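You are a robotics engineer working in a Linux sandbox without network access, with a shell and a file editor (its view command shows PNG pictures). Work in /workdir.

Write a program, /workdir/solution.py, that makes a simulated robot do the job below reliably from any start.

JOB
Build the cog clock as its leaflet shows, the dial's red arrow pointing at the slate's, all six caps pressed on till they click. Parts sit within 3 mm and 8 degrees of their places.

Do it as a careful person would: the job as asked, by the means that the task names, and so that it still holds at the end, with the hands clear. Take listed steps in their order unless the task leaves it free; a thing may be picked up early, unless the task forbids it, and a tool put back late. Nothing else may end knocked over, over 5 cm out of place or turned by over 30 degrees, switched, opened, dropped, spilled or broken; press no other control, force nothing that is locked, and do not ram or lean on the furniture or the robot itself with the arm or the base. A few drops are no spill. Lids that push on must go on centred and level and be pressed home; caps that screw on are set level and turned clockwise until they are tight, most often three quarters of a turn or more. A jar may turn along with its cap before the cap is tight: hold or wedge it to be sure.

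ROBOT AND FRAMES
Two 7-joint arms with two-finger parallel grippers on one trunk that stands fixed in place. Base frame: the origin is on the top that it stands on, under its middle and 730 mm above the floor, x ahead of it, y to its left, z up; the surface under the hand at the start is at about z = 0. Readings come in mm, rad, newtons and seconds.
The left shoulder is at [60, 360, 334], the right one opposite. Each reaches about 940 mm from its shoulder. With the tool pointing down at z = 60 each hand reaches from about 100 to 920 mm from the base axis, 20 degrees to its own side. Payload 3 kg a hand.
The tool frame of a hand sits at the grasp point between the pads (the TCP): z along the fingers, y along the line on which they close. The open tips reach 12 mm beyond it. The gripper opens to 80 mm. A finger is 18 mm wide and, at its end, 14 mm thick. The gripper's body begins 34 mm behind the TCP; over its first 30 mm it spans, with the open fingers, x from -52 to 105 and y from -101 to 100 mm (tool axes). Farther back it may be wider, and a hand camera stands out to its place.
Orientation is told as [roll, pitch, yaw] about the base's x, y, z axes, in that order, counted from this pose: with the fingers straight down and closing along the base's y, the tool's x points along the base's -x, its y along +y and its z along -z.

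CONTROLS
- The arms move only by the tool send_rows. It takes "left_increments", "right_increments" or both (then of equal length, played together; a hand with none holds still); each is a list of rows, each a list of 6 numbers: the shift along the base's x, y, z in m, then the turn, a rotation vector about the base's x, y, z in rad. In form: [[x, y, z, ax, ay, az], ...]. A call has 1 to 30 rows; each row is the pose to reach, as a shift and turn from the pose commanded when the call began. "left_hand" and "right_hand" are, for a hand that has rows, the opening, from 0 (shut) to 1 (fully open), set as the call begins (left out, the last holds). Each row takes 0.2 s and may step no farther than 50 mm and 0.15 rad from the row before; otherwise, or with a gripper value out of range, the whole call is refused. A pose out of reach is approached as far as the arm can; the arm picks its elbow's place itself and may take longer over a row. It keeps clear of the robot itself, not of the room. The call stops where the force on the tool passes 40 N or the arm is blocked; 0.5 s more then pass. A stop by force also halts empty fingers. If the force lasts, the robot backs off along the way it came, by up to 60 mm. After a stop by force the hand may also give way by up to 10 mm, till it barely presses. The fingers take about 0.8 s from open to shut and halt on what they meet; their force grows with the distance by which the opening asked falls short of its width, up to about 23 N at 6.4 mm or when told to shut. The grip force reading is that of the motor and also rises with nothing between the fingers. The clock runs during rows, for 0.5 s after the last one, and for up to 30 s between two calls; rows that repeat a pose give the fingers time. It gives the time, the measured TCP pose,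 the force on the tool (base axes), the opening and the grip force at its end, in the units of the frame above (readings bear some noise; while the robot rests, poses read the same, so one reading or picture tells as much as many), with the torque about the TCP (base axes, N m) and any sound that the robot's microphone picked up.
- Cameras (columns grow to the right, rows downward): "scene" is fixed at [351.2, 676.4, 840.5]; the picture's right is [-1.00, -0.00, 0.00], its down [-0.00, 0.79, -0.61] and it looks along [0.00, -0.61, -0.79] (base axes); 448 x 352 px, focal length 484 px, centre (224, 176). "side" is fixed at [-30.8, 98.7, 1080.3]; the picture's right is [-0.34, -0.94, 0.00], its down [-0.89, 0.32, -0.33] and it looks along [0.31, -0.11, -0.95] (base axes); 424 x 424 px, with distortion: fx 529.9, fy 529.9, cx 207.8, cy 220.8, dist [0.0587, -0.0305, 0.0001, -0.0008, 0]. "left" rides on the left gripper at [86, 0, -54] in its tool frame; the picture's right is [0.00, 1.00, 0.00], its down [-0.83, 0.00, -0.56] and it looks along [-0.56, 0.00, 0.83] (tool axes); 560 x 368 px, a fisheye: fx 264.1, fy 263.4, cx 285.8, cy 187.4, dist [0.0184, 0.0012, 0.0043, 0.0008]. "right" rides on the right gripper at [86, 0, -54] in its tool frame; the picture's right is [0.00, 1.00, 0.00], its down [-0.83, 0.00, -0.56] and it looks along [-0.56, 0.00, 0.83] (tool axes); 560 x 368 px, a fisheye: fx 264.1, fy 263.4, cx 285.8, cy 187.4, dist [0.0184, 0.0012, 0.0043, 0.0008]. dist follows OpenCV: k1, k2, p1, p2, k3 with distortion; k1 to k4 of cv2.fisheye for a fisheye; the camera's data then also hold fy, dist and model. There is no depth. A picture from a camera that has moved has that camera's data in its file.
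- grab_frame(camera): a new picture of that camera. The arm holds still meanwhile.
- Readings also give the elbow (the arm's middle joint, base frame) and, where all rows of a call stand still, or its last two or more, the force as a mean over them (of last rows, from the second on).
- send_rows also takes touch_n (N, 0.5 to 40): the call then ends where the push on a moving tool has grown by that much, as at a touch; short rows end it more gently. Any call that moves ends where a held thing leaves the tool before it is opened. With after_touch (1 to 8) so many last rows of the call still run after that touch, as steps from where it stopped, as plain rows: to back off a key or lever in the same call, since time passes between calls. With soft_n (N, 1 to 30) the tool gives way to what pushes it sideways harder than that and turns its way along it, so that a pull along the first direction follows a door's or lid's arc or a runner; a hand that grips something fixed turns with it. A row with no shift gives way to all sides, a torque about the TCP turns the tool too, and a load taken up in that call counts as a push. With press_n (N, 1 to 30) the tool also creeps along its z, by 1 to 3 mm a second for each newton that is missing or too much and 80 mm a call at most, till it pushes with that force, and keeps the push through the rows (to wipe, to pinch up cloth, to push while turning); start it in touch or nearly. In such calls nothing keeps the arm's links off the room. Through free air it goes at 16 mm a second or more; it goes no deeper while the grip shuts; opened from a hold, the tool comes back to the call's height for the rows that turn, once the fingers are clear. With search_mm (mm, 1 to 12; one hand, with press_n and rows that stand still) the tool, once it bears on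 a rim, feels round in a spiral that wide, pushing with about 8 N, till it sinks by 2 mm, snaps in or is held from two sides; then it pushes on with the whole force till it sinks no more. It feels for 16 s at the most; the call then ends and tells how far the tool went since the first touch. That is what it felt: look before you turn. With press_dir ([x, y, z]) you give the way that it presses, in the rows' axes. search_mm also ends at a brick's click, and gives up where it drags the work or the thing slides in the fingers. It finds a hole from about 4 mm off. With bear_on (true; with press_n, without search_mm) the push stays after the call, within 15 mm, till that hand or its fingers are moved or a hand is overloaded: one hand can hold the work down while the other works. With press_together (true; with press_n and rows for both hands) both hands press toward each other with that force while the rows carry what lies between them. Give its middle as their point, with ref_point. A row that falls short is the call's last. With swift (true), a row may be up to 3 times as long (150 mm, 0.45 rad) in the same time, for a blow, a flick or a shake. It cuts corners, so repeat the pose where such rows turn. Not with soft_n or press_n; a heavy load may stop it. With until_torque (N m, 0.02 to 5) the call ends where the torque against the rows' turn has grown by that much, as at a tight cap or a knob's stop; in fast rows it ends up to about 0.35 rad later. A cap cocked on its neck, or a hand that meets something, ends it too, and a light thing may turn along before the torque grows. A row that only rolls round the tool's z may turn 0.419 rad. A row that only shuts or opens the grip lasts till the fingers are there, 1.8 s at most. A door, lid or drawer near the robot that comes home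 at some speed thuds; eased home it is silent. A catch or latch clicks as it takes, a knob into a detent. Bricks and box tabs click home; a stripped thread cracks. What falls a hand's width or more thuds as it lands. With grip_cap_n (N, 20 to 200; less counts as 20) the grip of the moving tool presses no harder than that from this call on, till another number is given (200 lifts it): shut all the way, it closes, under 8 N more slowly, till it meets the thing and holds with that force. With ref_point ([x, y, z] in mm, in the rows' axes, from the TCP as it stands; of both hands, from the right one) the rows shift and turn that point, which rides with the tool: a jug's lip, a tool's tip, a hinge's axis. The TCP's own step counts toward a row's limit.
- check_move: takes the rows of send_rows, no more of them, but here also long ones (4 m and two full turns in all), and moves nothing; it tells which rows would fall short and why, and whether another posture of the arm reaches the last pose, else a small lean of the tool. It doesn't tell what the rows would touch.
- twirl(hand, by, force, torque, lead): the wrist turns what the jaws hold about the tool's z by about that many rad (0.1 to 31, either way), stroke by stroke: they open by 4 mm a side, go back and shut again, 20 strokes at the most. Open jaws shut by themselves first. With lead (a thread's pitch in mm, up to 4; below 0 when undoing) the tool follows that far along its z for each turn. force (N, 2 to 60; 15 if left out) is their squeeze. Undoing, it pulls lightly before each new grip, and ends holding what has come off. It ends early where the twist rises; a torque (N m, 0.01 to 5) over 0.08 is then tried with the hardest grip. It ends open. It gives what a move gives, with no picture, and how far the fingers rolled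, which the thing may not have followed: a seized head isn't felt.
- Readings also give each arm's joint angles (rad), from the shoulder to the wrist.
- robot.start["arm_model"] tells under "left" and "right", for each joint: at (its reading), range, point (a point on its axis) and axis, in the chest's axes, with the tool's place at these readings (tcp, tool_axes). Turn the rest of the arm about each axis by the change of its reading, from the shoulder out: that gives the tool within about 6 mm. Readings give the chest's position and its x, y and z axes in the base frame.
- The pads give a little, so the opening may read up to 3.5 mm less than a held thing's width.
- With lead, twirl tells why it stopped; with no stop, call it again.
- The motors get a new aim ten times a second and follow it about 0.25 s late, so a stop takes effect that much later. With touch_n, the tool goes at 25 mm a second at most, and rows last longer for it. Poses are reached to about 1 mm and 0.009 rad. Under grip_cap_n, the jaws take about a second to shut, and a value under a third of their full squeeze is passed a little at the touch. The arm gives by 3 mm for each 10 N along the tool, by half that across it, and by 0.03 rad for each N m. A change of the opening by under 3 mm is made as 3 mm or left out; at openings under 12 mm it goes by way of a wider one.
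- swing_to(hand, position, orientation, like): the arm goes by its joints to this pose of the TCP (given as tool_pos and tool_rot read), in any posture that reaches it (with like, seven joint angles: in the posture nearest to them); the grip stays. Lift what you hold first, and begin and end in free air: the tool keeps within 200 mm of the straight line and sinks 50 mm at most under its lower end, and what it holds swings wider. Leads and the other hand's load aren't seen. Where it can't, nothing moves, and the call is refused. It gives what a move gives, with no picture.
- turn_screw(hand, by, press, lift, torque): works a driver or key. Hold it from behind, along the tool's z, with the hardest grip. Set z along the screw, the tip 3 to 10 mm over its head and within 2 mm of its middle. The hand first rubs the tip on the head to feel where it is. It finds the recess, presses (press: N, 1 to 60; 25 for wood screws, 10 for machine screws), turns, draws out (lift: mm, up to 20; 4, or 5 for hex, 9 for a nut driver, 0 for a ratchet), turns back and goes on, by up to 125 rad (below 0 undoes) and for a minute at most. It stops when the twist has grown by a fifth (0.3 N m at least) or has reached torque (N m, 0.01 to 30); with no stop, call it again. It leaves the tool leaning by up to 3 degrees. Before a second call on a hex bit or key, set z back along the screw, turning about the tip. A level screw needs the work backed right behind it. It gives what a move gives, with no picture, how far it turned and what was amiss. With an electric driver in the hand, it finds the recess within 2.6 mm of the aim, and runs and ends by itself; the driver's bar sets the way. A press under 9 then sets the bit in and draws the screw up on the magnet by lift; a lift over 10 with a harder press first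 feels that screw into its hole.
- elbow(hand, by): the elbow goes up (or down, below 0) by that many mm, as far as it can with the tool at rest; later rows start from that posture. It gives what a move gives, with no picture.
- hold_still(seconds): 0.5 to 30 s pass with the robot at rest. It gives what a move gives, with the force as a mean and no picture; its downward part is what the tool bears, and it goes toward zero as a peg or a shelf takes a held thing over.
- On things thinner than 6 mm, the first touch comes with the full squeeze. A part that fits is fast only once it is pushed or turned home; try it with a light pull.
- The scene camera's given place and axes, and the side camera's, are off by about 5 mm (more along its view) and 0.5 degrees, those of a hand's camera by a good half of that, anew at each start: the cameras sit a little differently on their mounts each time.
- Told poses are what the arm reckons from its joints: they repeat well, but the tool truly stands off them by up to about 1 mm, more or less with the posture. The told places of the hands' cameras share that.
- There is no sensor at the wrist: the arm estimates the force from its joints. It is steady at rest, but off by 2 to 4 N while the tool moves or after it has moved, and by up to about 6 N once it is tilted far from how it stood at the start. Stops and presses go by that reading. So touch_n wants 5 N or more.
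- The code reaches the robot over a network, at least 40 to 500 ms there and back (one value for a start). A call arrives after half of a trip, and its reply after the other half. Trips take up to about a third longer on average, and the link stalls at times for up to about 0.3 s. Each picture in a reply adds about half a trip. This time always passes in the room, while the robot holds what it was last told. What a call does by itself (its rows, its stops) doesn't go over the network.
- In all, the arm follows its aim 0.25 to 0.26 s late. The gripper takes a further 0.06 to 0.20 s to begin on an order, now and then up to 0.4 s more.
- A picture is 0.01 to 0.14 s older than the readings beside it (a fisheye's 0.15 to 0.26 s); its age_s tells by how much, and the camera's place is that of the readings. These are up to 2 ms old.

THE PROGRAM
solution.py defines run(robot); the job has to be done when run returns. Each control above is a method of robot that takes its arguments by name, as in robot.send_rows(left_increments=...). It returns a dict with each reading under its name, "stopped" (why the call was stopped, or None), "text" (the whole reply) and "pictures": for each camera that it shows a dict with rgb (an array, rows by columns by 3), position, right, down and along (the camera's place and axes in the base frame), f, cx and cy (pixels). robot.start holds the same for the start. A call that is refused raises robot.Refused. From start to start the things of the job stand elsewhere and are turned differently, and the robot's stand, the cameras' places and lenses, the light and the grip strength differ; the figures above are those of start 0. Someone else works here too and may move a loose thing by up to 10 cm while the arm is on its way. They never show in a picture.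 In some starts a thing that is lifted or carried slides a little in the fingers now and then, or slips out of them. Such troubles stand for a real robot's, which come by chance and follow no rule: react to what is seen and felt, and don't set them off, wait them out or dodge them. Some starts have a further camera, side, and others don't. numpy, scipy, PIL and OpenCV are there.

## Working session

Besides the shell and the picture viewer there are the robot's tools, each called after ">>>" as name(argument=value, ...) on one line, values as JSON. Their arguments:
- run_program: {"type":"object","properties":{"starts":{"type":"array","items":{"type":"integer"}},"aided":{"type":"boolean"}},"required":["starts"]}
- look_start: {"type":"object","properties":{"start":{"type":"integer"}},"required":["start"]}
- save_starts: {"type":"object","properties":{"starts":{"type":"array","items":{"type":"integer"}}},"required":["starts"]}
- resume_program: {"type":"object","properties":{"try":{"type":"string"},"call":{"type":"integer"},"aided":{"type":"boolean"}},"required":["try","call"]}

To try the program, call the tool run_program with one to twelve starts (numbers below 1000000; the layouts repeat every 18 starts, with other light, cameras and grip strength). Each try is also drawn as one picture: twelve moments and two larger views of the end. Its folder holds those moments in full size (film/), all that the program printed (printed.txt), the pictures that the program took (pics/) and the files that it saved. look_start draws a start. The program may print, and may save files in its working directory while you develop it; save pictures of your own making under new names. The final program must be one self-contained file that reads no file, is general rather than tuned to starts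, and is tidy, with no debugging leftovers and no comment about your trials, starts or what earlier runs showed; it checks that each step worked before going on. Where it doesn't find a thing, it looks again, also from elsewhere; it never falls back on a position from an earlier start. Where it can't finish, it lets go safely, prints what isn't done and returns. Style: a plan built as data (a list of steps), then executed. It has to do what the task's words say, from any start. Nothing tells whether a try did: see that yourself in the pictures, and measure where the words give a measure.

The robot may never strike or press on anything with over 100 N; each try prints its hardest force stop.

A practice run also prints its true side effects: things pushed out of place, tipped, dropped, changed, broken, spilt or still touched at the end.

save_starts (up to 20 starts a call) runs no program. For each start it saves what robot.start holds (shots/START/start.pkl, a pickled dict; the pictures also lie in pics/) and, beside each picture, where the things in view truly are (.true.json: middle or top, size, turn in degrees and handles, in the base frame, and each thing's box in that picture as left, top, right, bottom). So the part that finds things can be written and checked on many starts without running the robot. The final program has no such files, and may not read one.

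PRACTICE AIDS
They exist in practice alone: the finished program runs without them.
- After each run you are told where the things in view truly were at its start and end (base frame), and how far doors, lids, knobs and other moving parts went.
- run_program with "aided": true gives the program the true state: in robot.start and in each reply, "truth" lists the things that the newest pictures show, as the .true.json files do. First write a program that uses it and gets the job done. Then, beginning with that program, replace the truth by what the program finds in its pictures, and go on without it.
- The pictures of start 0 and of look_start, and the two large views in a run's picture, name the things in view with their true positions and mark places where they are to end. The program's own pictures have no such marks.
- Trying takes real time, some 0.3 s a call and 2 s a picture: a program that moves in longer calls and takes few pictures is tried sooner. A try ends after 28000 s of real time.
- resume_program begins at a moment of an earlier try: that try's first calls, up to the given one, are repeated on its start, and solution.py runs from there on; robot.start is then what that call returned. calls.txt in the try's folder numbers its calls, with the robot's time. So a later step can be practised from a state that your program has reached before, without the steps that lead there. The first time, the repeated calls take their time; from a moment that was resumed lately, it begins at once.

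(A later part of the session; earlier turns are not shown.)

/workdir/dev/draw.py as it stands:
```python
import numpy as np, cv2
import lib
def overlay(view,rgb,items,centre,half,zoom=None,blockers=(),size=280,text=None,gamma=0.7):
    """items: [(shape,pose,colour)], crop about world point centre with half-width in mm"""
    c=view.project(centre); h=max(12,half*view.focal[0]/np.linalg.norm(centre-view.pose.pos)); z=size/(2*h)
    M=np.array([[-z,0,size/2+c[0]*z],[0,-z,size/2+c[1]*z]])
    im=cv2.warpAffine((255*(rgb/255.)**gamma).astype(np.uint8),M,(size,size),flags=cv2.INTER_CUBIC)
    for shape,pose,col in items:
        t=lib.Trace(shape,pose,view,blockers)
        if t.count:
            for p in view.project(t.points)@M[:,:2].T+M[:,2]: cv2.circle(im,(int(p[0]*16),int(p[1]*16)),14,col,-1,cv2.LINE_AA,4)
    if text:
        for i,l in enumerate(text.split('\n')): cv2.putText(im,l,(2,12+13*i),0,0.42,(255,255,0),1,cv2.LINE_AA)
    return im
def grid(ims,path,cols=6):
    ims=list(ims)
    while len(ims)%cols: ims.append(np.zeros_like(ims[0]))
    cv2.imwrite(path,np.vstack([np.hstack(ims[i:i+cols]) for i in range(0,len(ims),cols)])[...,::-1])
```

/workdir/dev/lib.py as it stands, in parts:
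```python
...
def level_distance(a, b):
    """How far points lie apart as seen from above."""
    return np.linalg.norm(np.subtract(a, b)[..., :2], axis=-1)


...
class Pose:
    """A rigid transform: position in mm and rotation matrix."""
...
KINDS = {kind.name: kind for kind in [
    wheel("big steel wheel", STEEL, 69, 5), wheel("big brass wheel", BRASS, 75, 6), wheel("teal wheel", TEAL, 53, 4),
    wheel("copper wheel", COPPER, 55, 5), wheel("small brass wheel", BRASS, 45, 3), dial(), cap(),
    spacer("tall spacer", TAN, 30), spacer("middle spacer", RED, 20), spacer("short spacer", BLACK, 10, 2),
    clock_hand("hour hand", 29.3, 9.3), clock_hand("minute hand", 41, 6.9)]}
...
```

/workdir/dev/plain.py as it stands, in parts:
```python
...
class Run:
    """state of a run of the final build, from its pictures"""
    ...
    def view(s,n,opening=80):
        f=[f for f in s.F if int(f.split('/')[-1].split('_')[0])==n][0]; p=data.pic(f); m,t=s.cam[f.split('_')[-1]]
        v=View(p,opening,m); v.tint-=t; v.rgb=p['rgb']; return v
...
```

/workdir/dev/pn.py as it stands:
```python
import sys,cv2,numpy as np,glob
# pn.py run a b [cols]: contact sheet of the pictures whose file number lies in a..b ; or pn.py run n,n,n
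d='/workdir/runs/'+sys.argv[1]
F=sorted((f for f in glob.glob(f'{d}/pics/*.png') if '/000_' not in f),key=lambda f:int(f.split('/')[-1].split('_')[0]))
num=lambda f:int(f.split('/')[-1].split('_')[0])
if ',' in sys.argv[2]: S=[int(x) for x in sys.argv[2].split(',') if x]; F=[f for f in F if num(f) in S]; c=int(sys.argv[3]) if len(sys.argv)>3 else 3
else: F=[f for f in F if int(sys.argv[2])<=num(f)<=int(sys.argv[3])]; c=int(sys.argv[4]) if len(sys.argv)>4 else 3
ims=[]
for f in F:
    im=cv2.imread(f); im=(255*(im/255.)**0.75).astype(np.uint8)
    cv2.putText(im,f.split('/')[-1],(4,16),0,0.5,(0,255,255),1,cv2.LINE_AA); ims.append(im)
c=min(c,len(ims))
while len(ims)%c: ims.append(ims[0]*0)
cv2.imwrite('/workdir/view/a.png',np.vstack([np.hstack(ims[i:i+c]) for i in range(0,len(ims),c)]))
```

```bash
cd /workdir && sed -n '75,210p' dev/src/40_linkage.py; cat dev/src/65_grasps.py
```

```text
def in_steps(start, poses, shift, degrees):
    """The way from the start through the poses, in steps no longer than given."""
    steps = []
    for before, pose in zip([start, *poses], poses):
        count = int(max(np.divide(before.gap(pose), (shift, degrees))) + 0.999)
        steps += [before.toward(pose, (i + 1) / count) for i in range(count)]
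    return steps


class Arm:
    """One arm with its hand and camera.

    The aim is the pose last commanded, the load is in the tool's frame, and the retreat is the way out of a tight place.
    """

    def __init__(self, robot, side):
        self.robot, self.side, start = robot, side, robot.start
        self.linkage = Linkage(start["arm_model"][side], Pose(start["chest position"], np.transpose(start["chest axes"])))
        self.load, self.retreat, self.sounds = None, [], ""
        self.mount, self.board_tint = None, np.zeros(2, np.float32)
        self.note(start)

    def note(self, reply):
        lean = Rotation.from_euler("xyz", reply[self.side + "_tool_rot"]).as_matrix()
        self.aim = self.pose = Pose(reply[self.side + "_tool_pos"], lean @ TOOL_DOWN)
        self.posture, self.opening = np.array(reply[self.side + "_joint angles"]), reply[self.side + "_gripper_width"]
        self.sounds += reply.get("text", "").partition("heard")[2].partition("\n")[0]
        if self.load and self.opening < SHUT:
            part, self.load = self.load.carried(self.pose), None
            raise Slip(part)

    def rows(self, poses):
        rows, before = [], np.zeros(3)
        for pose in poses:
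            spin = rotvec(pose.rot @ self.aim.rot.T)
            before = min(spin, spin - 2 * np.pi * unit(spin), key=lambda choice: np.linalg.norm(choice - before))
            rows.append(np.r_[(pose.pos - self.aim.pos) / 1000, before].tolist())
        return {self.side + "_increments": rows}

    def reaches(self, poses):
        """The robot's own word on whether the arm can pass through the poses."""
        picks = np.unique(np.linspace(0, len(poses) - 1, 30).round().astype(int))
        try:
            return "fall short" not in self.robot.check_move(**self.rows([poses[i] for i in picks]))["text"]
        except self.robot.Refused:
            return False

    def send(self, poses, **options):
        """Sends one call of rows. Tells whether the hand got to the last pose."""
        try:
            reply = self.robot.send_rows(**self.rows(poses), **options)
        except self.robot.Refused as refusal:
            raise Trouble(f"a move of the {self.side} arm was refused: {refusal}") from None
        self.note(reply)
        if not reply["stopped"] and self.pose.near(poses[-1], 2.5, 1.5):
            self.aim = poses[-1].toward(self.pose, 0.5)
        return not reply["stopped"] and self.pose.near(poses[-1], 6, 3)

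    def move(self, poses, stride=40.0, **options):
        """Moves through the poses. Tells whether the way was free."""
        for _ in range(20):
            steps = in_steps(self.aim, poses, stride, 7.5) + poses[-1:]
            if not self.send(steps[:30], **options):
                return False
            if not (poses := steps[30:]):
                return True
        return False

    def follow(self, *ways, stride=40.0):
        for way in ways:
            if not all(self.aim.near(pose, 1, 0.5) for pose in way) and not self.move(way, stride):
                raise Trouble(f"the {self.side} arm was stopped on its way")

    def settle(self, pose):
        """Goes to the pose, and makes up for what the joints fall short by."""
        self.move([pose], stride=10)
        for _ in range(2):
            if level_distance(self.pose.pos, pose.pos) > 0.25:
                self.aim = self.pose
                self.send([pose] * 2)

    def sink(self, height, force, stride):
        """Lowers the hand to the height, or till it meets the force. Returns how far above that height it ends."""
        self.move([Pose([*self.aim.pos[:2], height], self.aim.rot)], stride, touch_n=force)
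        return self.pose.pos[2] - height

    def bear_down(self, force):
        """Pushes down with the force and keeps the push up, so that what snaps in also goes all the way home.

        Past the most that the robot meters, the hand is sent a little deeper instead.
        """
        if force <= 30:
            self.send([self.aim] * 10, press_n=force, press_dir=[0, 0, -1])
        else:
            self.send([self.aim.shifted(-0.9 * Z)] * 10)

    def lift(self, height):
        """Raises the hand to the height, or as near to it as the joints go freely."""
        way = in_steps(self.aim, [Pose([*self.aim.pos[:2], height], self.aim.rot)], 3, 90)
        if free := list(compress(way, np.cumprod(self.linkage.slack(self.linkage.track(self.posture, way)[1:]) > 0.01))):
            self.move(free[-1:], stride=12)

    def swing_to(self, pose, like=None, tries=1):
        """Goes by the joints, through free air, to the pose: elbow up, or like a given posture. Tells whether the robot would.

        Its search for a way round its own body does not succeed every time.
        """
        lean = Rotation.from_matrix(pose.rot @ TOOL_DOWN).as_euler("xyz")
        like = self.linkage.solve([pose])[0][0] if like is None else like
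        order = dict(hand=self.side, position=pose.pos.tolist(), orientation=lean.tolist(), like=like.tolist())
        for _ in range(tries):
            with suppress(self.robot.Refused):
                reply = self.robot.swing_to(**order)
                self.note(reply)
                if reply["stopped"]:
                    raise Trouble(f"the {self.side} arm was stopped on its way")
                return True
        return False

    def grip(self, opening):
        self.send([self.aim] * 3, **{self.side + "_hand": opening / 80})

    def let_go(self, opening):
        self.load = None
        self.grip(opening)

    def look(self):
        picture = self.robot.grab_frame(camera=self.side)["pictures"][self.side]
        self.mount = self.mount or find_mount(picture, self.opening)
        view = View(picture, self.opening, self.mount)
        view.tint -= self.board_tint
        return view


# ---------------------------------------------------------------- ways to hold a part

OFFSETS = (0, -13, 13, -26, 26)
LEANS = (-34, -30, -22, -12, 0, 15, 30, 40, 46, 50, 53, 56)
PITCH_RANGE = (-33, 52)
TOPPLING, FLATTEST = 68, 78
UNSTEADY = 1000


@cache
def hub_places(kind, pitch, sideways):
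    """Places between the pads for the middle of the hub, at this pitch of the tool to its axis, as (cost, place).

    The pads have to reach well past a cap's dome, on which they would wedge.
    """
    line = np.linspace(-kind.core, kind.core, 41) @ tool_rot(0, pitch)
    places = []
    for x, z in product((-8, -6, -3, 0, 3, 6, 8) if sideways else (0,), np.arange(-3.5, 23, 1.5 if sideways else 1)):
        points = line + [x, 0, z]
        covered = (np.abs(points[:, 0]) < 8.5) & (np.abs(points[:, 2] - 3) < 9)
        length = covered.mean() * kind.height
        if length > (6 if kind.family == "cap" else 3.5):
            cost = 2 * max(0, 7 - length) + 0.5 * abs(x) + 0.2 * np.linalg.norm(line[covered].mean(axis=0))
            places.append((cost, np.array([x, 0, z])))
    return sorted(places, key=lambda entry: entry[0])


def approaches(part, pitches, aligned, spacing=15):
    """Spins about the part's axis, and pitches to it, for fingers that close across the hub about level.

    The given pitches count from the part's axis if aligned, else from the vertical.
    """
    down = part.pose.rot.T @ -Z
    for spin in bearing(down) + np.arange(0, 360, spacing):
        x, y, z = turn(Z, -spin) @ down
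        if abs(y) < 0.52:
            yield from ((spin, round(pitch + (not aligned) * np.degrees(np.arctan2(-x, -z))), pitch) for pitch in pitches)


def holds(room, part, spin, pitch, sideways):
    """Tool poses with the hub between the pads that are clear of the ground and of the part's brim, as (cost, pose)."""
    kind, rot = part.kind, part.pose.rot @ tool_rot(spin, pitch)
    places = hub_places(kind, pitch, sideways)
    poses = [looking(part.middle, rot, place) for _, place in places]
    fingers = np.array(finger_boxes(2 * kind.hub) + finger_boxes(OPENING))
    for (cost, _), pose, floor in zip(places, poses, room.depth_gaps(poses, part)):
        if floor > 1 and boxes_gaps(fingers, (pose.inv @ part.pose) @ kind.brim).min(initial=9) > 1.2:
            yield cost + max(0, 2.4 - floor), pose


def steady_holds(room, part, spacing):
    """For each turn of the tool: the holds from which the part can be put down steadily, as nearly upright as may be."""
    for spin, pitch, lean in approaches(part, LEANS, False, spacing):
        choices = [(cost + 0.05 * abs(lean) + set_downs(part.carried(pose.inv))[0][0], pose)
                   for cost, pose in holds(room, part, spin, pitch, sideways=True)]
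        yield [choice for choice in choices if choice[0] < UNSTEADY]


def pinches(room, part, spacing):
    """For each turn of the tool: poses from which the fingers shut on a small part anyhow, swinging it round as they may.

    Leaning the most, they may also nip it with their very tips.
    """
    for yaw, lean in product(range(0, 360, spacing), LEANS):
        places = [*product((0, -3, 3, -6, 6), [0], (6, 8.5, 11))] + [(-6, 0, 15)] * (lean == max(LEANS))
        poses = [looking(part.middle, tool_rot(yaw, lean), place) for place in places]
        cost = 0.05 * abs(lean) + 0.3 * abs(wrap(angle(poses[0].rot[:, 1], part.pose.axis), 90))
        floors = room.depth_gaps(poses, part)
        yield [(cost + 2 * abs(x) + 0.5 * z, pose) for (x, _, z), pose, floor in zip(places, poses, floors) if floor > 1]


def rim_holds(room, part, spacing):
    """For each turn of the tool: holds across the rim of an overturned wheel, best leaning far enough to right it."""
    for yaw, (cost, lean) in product(range(0, 360, spacing), [(0, -34), (5, -30), (100, 0)]):
        poses = [looking(part.pose @ (DISC / 2 * Z), tool_rot(yaw, lean), (0, 0, z)) for z in np.arange(3, 10)]
        floors = room.floor_gaps(poses, hand_points(80))
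        yield [(cost + i, pose) for i, (pose, floor) in enumerate(zip(poses, floors)) if floor > 1]


def topples(pose, part):
    """Whether a finger at this pose, sweeping the part along, would meet it so high that it falls over."""
    return np.ptp(part.hull[:, 2]) > 18 and (pose @ hand_points(0))[:, 2].min() > part.hull[:, 2].min() + 9


def strokes(room, part):
    """Level strokes with the side of the shut fingers that push a small part to where it has more room, as (cost, start, end)."""
    for yaw, side, length in product(range(0, 360, 15), (1, -1), (20, 60)):
        ahead = side * tool_rot(yaw)[:, 1]
        gain = room.space_at(part.middle + length * ahead) - room.space_at(part.middle)
        if gain > 3 and room.can_slide(part, length * ahead):
            behind = part.middle + ahead * (np.min((part.hull - part.middle) @ ahead) - 16)
            for lean in (-30, -15, 0, 25, 45):
                start = looking(behind, tool_rot(yaw, lean), (-9 * np.sin(np.radians(2 * lean)), 0, 12))
                ends = [start, start.shifted((length + 2) * ahead)]
                start, end = (pose.shifted(Z * (0.8 - room.floor_gaps(ends, hand_points(0)).min())) for pose in ends)
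                overlap = part.hull[:, 2].max() - (start @ hand_points(0))[:, 2].min()
                if overlap > 1.8:
                    yield 0.1 * length + 0.05 * abs(lean) + max(0, 8 - overlap) - 2 * gain, start, end


def opening_for(part, pose):
    """How wide the fingers have to be to come down around a rim, or a hub that may lie askew or off their middle."""
    if part.overturned:
        return round(min(2 * part.kind.reach + 11, 80))
    held = part.carried(pose.inv)
    askew = abs(held.pose.axis[1])
    width = 2 * part.kind.hub * np.sqrt(max(0, 1 - askew ** 2)) + part.kind.height * askew + 2 * abs(held.middle[1])
    return round(np.clip(width + 11, OPENING, 80))


def way_in(pose, back=30):
    return [pose.shifted(-distance * pose.axis) for distance in np.linspace(back, 0, 4)]


def grounded(load, pitch):
    """The tool at this pitch, with its load's middle over the origin, as low as it goes on level ground."""
    tool = looking(np.zeros(3), tool_rot(0, pitch), load.middle)
    return tool.shifted(Z * max(-(tool @ load.hull)[:, 2].min(), 1.5 - (tool @ hand_points(OPENING))[:, 2].min()))


def set_downs(load):
    """Ways to put a load down on level ground at the origin, as (cost, tool pose), the best first: upright, if it can be.

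    An overturned wheel is stood on its rim, leaning so that it topples onto its foot.
    """
    kind, ways = load.kind, []
    pitch = np.degrees(np.arctan2(load.pose.axis[0], -load.pose.axis[2]))
    if kind in DISCS and 100 < pitch < 155:
        ways.append((0, grounded(load, min(pitch - TOPPLING, FLATTEST))))
    tipping = np.degrees(np.arctan2(kind.hub, kind.height / 2))
    for rest, cost in (0, 0), (90, 60), (-90, 60), (180, 0 if kind.family == "spacer" else 120):
        lying, wanted = abs(rest) == 90, wrap(pitch + rest)
        lean, tool = abs(wanted - np.clip(wanted, *PITCH_RANGE)), grounded(load, np.clip(wanted, *PITCH_RANGE))
        fall = (tool @ load.middle)[2] - (kind.hub if lying else kind.height / 2)
        steady = lean < 0.65 * (90 - tipping if lying else tipping) and fall < 5
        ways.append((cost + 0.4 * lean + 3 * fall + UNSTEADY * (not steady), tool))
    return sorted(ways, key=lambda way: way[0])
```

```bash
cd /workdir && python dev/pn.py 081_start1635 278,289,299,307,310,319,327,334,341,344,417,427 3 && cp view/a.png view/b.png && python dev/pn.py 081_start1630 000,338,345,378,385,393,401,408,413,429,436,445 4
```

```text
(no output)
```

View /workdir/view/b.png

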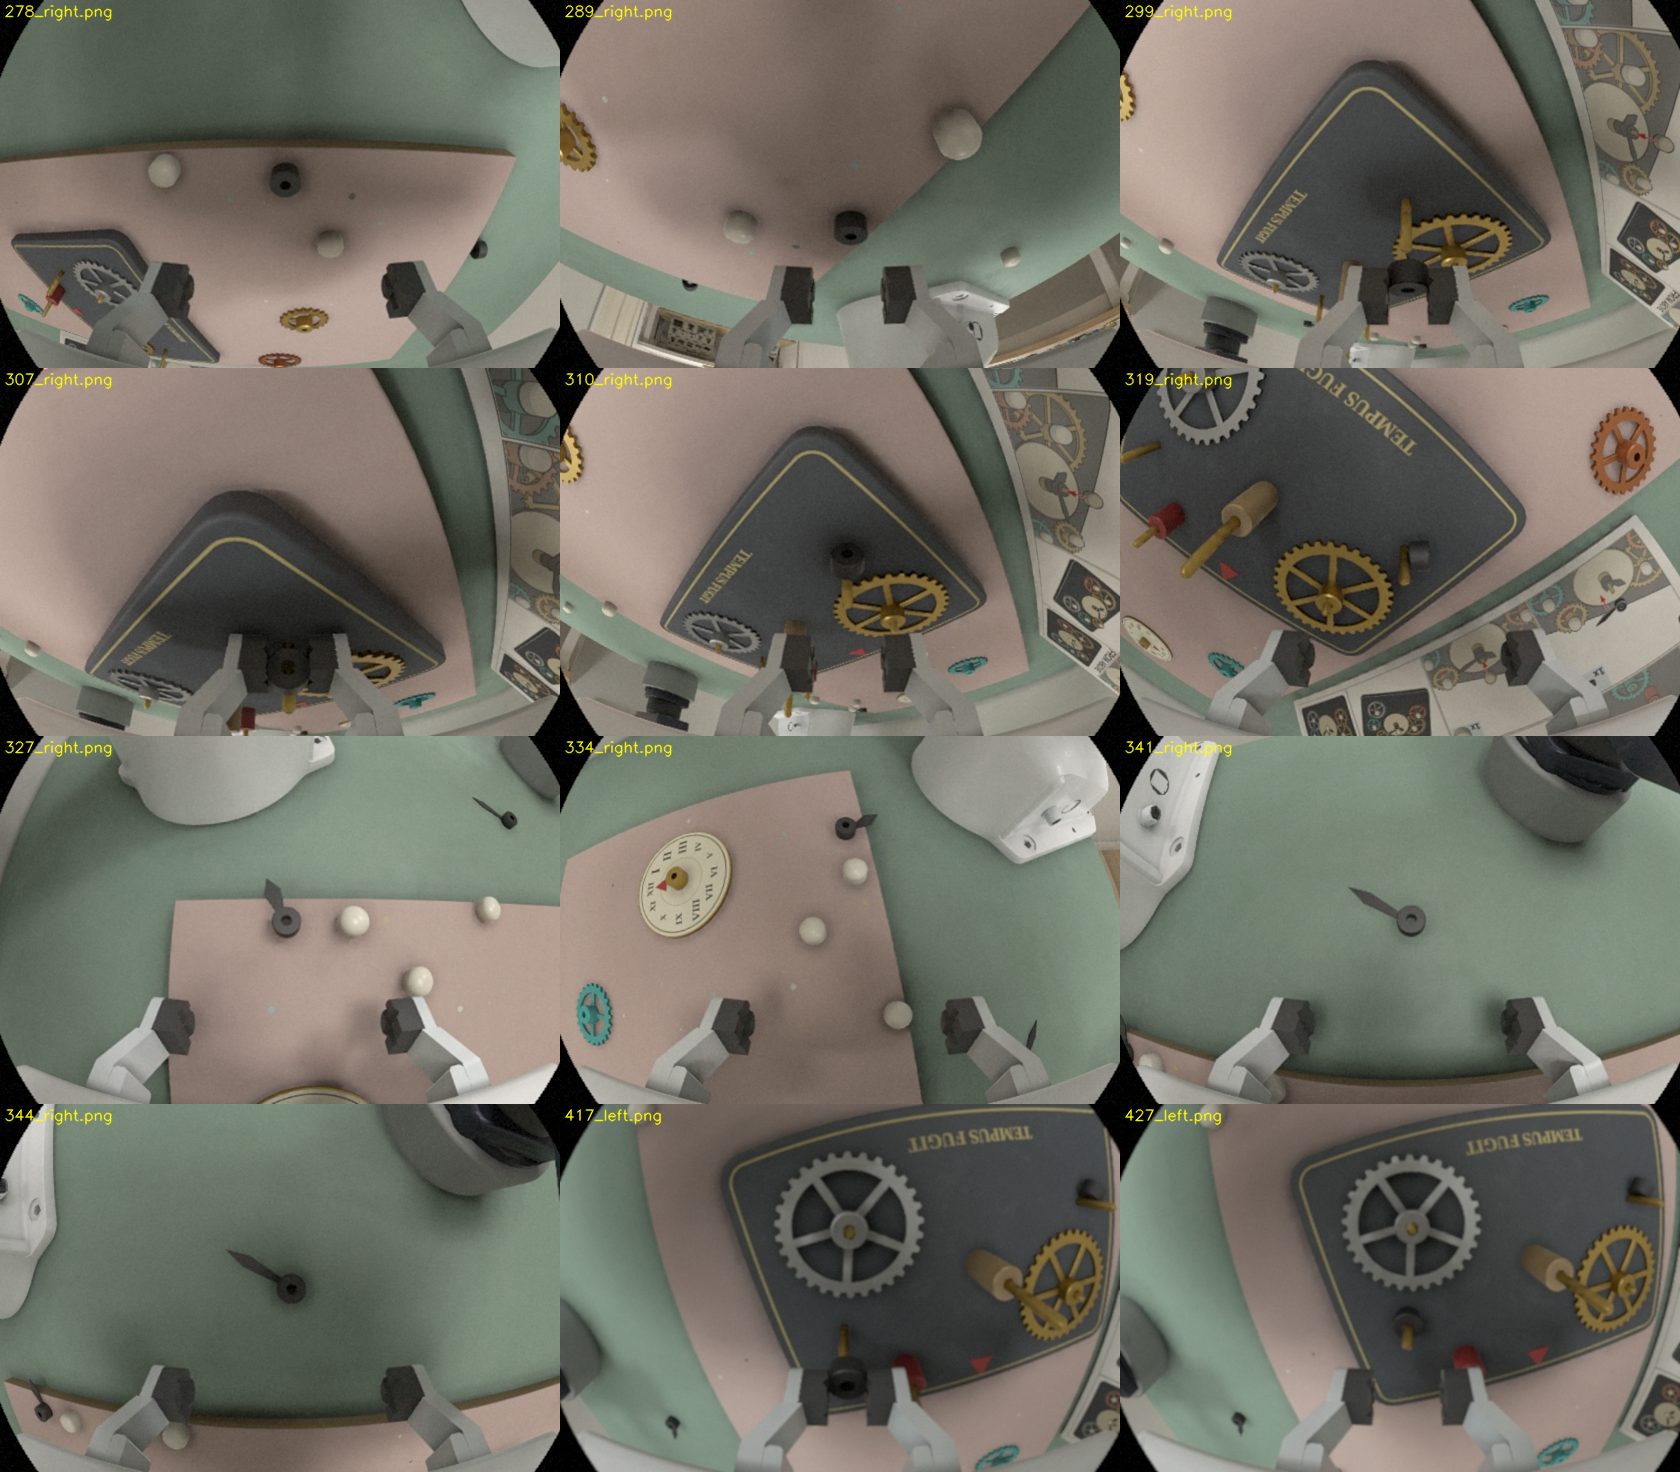

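View /workdir/view/a.png

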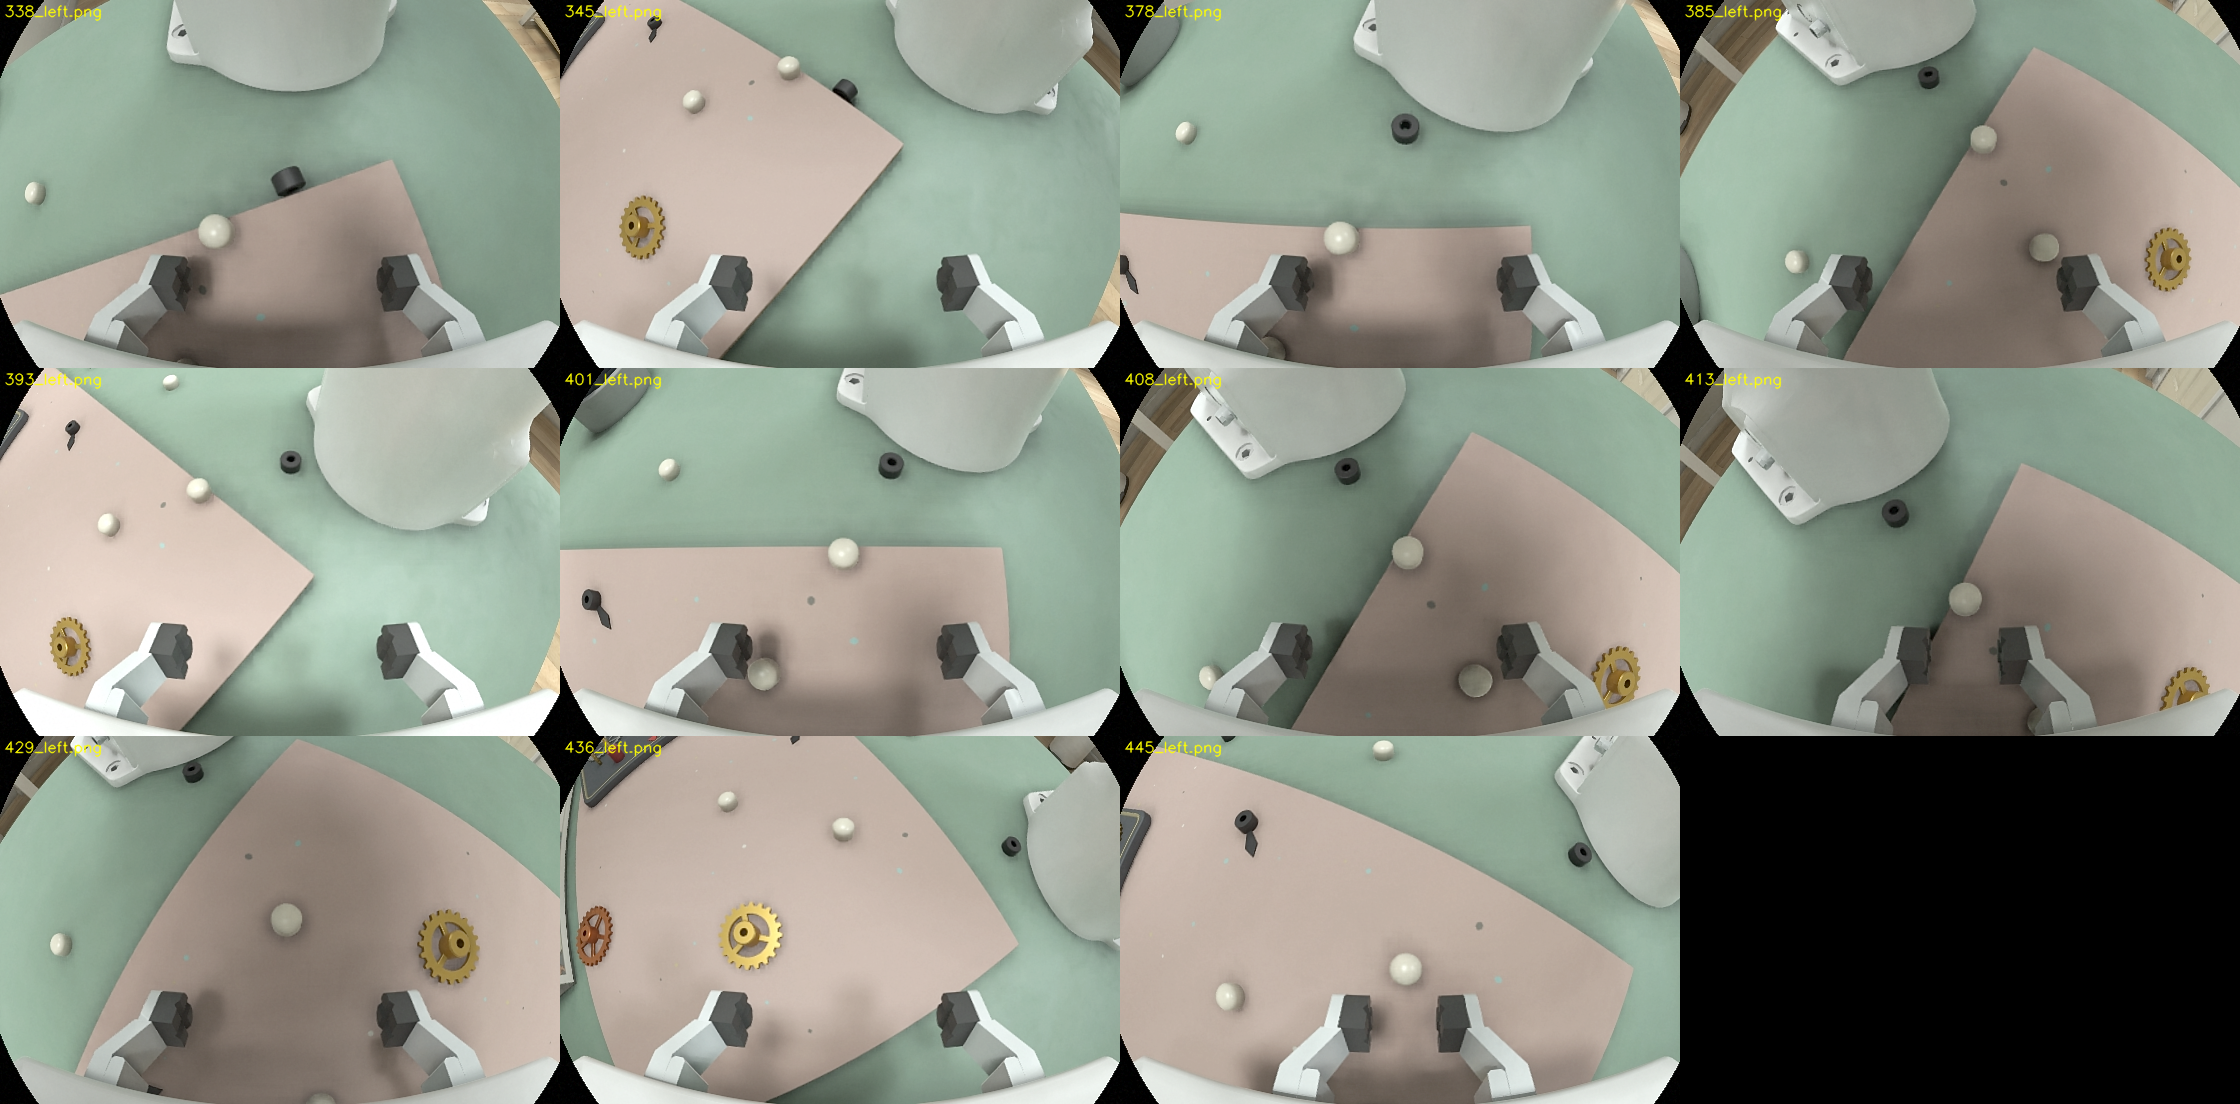

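```bash
cd /workdir && python dev/pn.py 081_start1633 1383,1397,1426,1431,1657,1664,1728,1733,1771 3 && cp view/a.png view/b.png && python dev/pn.py 081_start1629 1157,1167,1198,1220,1227,1510,1524,1532,1538,1550,1557,1560,1574,1584,1593,1596,1604,1611,1620,1636 5 && python - <<'EOF'
import cv2
im=cv2.imread('/workdir/view/a.png'); cv2.imwrite('/workdir/view/a.png',cv2.resize(im,None,fx=0.7,fy=0.7,interpolation=cv2.INTER_AREA))
EOF
grep -n grab_frame runs/081_start1633/calls.txt | sed -n '168,176p' | tr '\n' ' '; sed -n '1325,1365p' runs/081_start1633/calls.txt | tr '\n' ';'
```

```text
1277:1277 1796.3 s grab_frame 1280:1280 1799.6 s grab_frame 1288:1288 1810.3 s grab_frame 1312:1312 1848.5 s grab_frame 1319:1319 1855.6 s grab_frame 1330:1330 1873.2 s grab_frame 1359:1359 1913.4 s grab_frame 1364:1364 1916.7 s grab_frame 1368:1368 1918.8 s grab_frame 1325 1865.7 s swing_to;1326 1865.9 s check_move;1327 1866.7 s check_move;1328 1871.8 s send_rows;1329 1873.0 s send_rows;1330 1873.2 s grab_frame;1331 1873.5 s check_move;1332 1874.6 s send_rows;1333 1877.2 s send_rows;1334 1879.0 s send_rows;1335 1880.5 s send_rows;1336 1880.8 s check_move;1337 1881.9 s send_rows;1338 1886.2 s send_rows;1339 1887.5 s send_rows;1340 1887.9 s check_move;1341 1889.6 s send_rows;1342 1892.0 s send_rows;1343 1893.3 s send_rows;1344 1893.7 s check_move;1345 1894.8 s send_rows;1346 1896.4 s send_rows;1347 1898.9 s send_rows;1348 1900.1 s send_rows;1349 1900.5 s check_move;1350 1901.6 s send_rows;1351 1903.2 s send_rows;1352 1905.7 s send_rows;1353 1907.0 s send_rows;1354 1907.2 s check_move;1355 1908.5 s send_rows;1356 1911.1 s swing_to;1357 1911.5 s check_move;1358 1913.3 s send_rows;1359 1913.4 s grab_frame;1360 1913.8 s check_move;1361 1915.3 s swing_to;1362 1915.5 s check_move;1363 1916.5 s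 send_rows;1364 1916.7 s grab_frame;1365 1917.0 s check_move;
```

View /workdir/view/b.png

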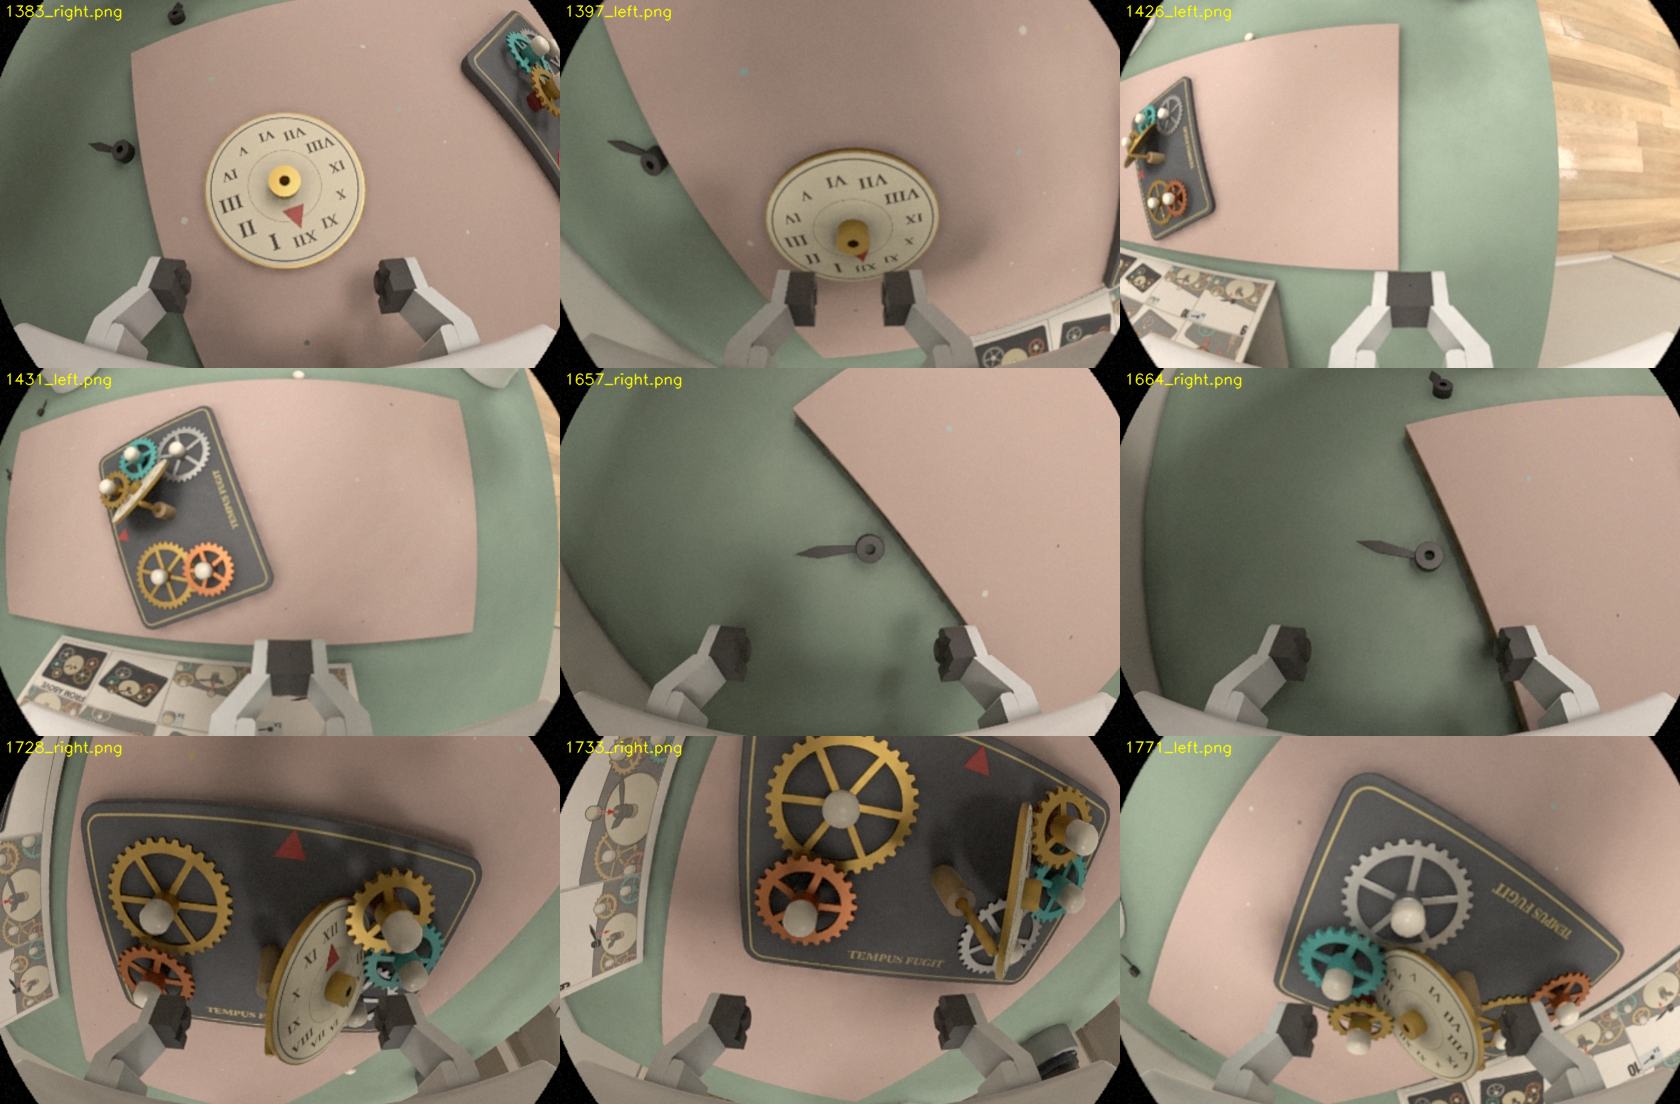

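View /workdir/view/a.png

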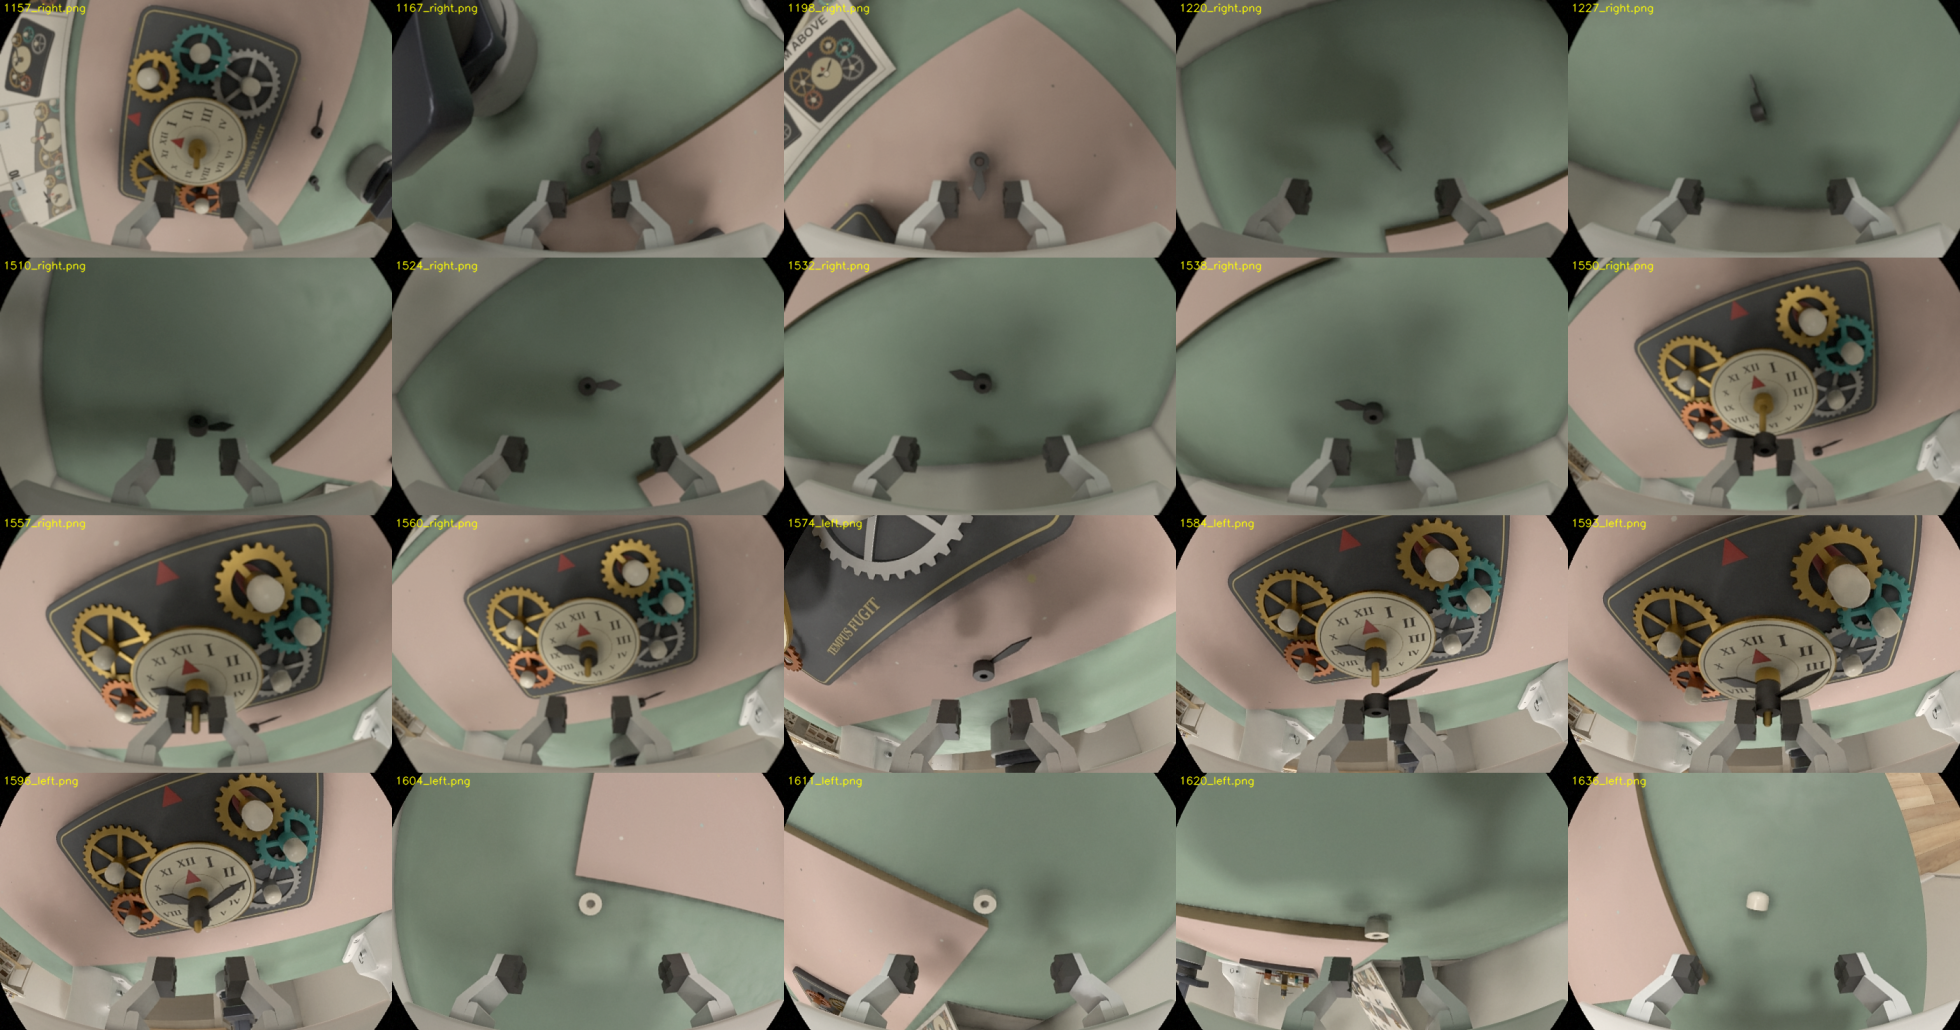

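```bash
cd /workdir && python dev/pn.py 081_start1629 1643,1652,1671,1678,1687,1828,1831,1944,1952,1961,1974,1981 4 && python - <<'EOF'
import cv2
im=cv2.imread('/workdir/view/a.png'); cv2.imwrite('/workdir/view/b.png',cv2.resize(im,None,fx=0.7,fy=0.7,interpolation=cv2.INTER_AREA))
EOF
cd dev && cat > t_81.py <<'EOF'
from plain import *
from draw import *
r=Run('081_start1634'); print(r.scene.slate.pos)
N=[int(f.split('/')[-1].split('_')[0]) for f in r.F]; ims=[]
top=np.array([341,28,54.])
for n in N:
    if n>640:
        v=r.view(n)
        if level_distance(v.tool.pos,top)<25 or n in(961,1117): ims.append(overlay(v,v.rgb,[(KINDS['cap'].shape,Pose([341,28,46]),(0,255,0))],top,30,text=f'{n} {np.round(v.tool.pos,1)} t{180-v.tool.tilt:.0f}',size=320))
grid(ims,'/workdir/view/a.png',5)
EOF
python t_81.py; cd ..; awk '$1>=715 && $1<=775' runs/081_start1634/calls.txt | sed 's/ s / /; s/send_rows/s/; s/check_move/c/' | tr '\n' ';'
```

```text
[364.50991983 -48.95466996  24.        ]
715 944.0 s;716 944.1 grab_frame;717 944.2 c;718 945.2 s;719 947.6 s;720 949.0 s;721 950.4 s;722 950.6 c;723 951.6 s;724 953.6 s;725 955.0 s;726 955.0 grab_frame;727 956.2 s;728 957.2 s;729 958.2 s;730 961.8 s;731 964.4 s;732 964.4 grab_frame;733 966.4 s;734 967.8 s;735 967.9 grab_frame;736 968.2 c;737 970.2 s;738 971.8 s;739 973.8 s;740 976.4 s;741 977.9 s;742 979.4 s;743 979.8 c;744 981.2 s;745 983.1 swing_to;746 983.2 c;747 984.8 s;748 986.3 s;749 988.1 s;750 988.2 grab_frame;751 988.6 c;752 990.2 s;753 991.9 swing_to;754 992.0 c;755 993.6 s;756 995.0 s;757 995.1 grab_frame;758 996.0 c;759 997.6 s;760 999.1 swing_to;761 999.2 c;762 1000.9 swing_to;763 1002.7 swing_to;764 1002.8 c;765 1005.6 swing_to;766 1005.7 c;767 1007.5 s;768 1009.1 s;769 1011.0 s;770 1011.1 grab_frame;771 1011.3 c;772 1012.2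 s;773 1014.6 s;774 1016.2 s;775 1017.6 s;
```

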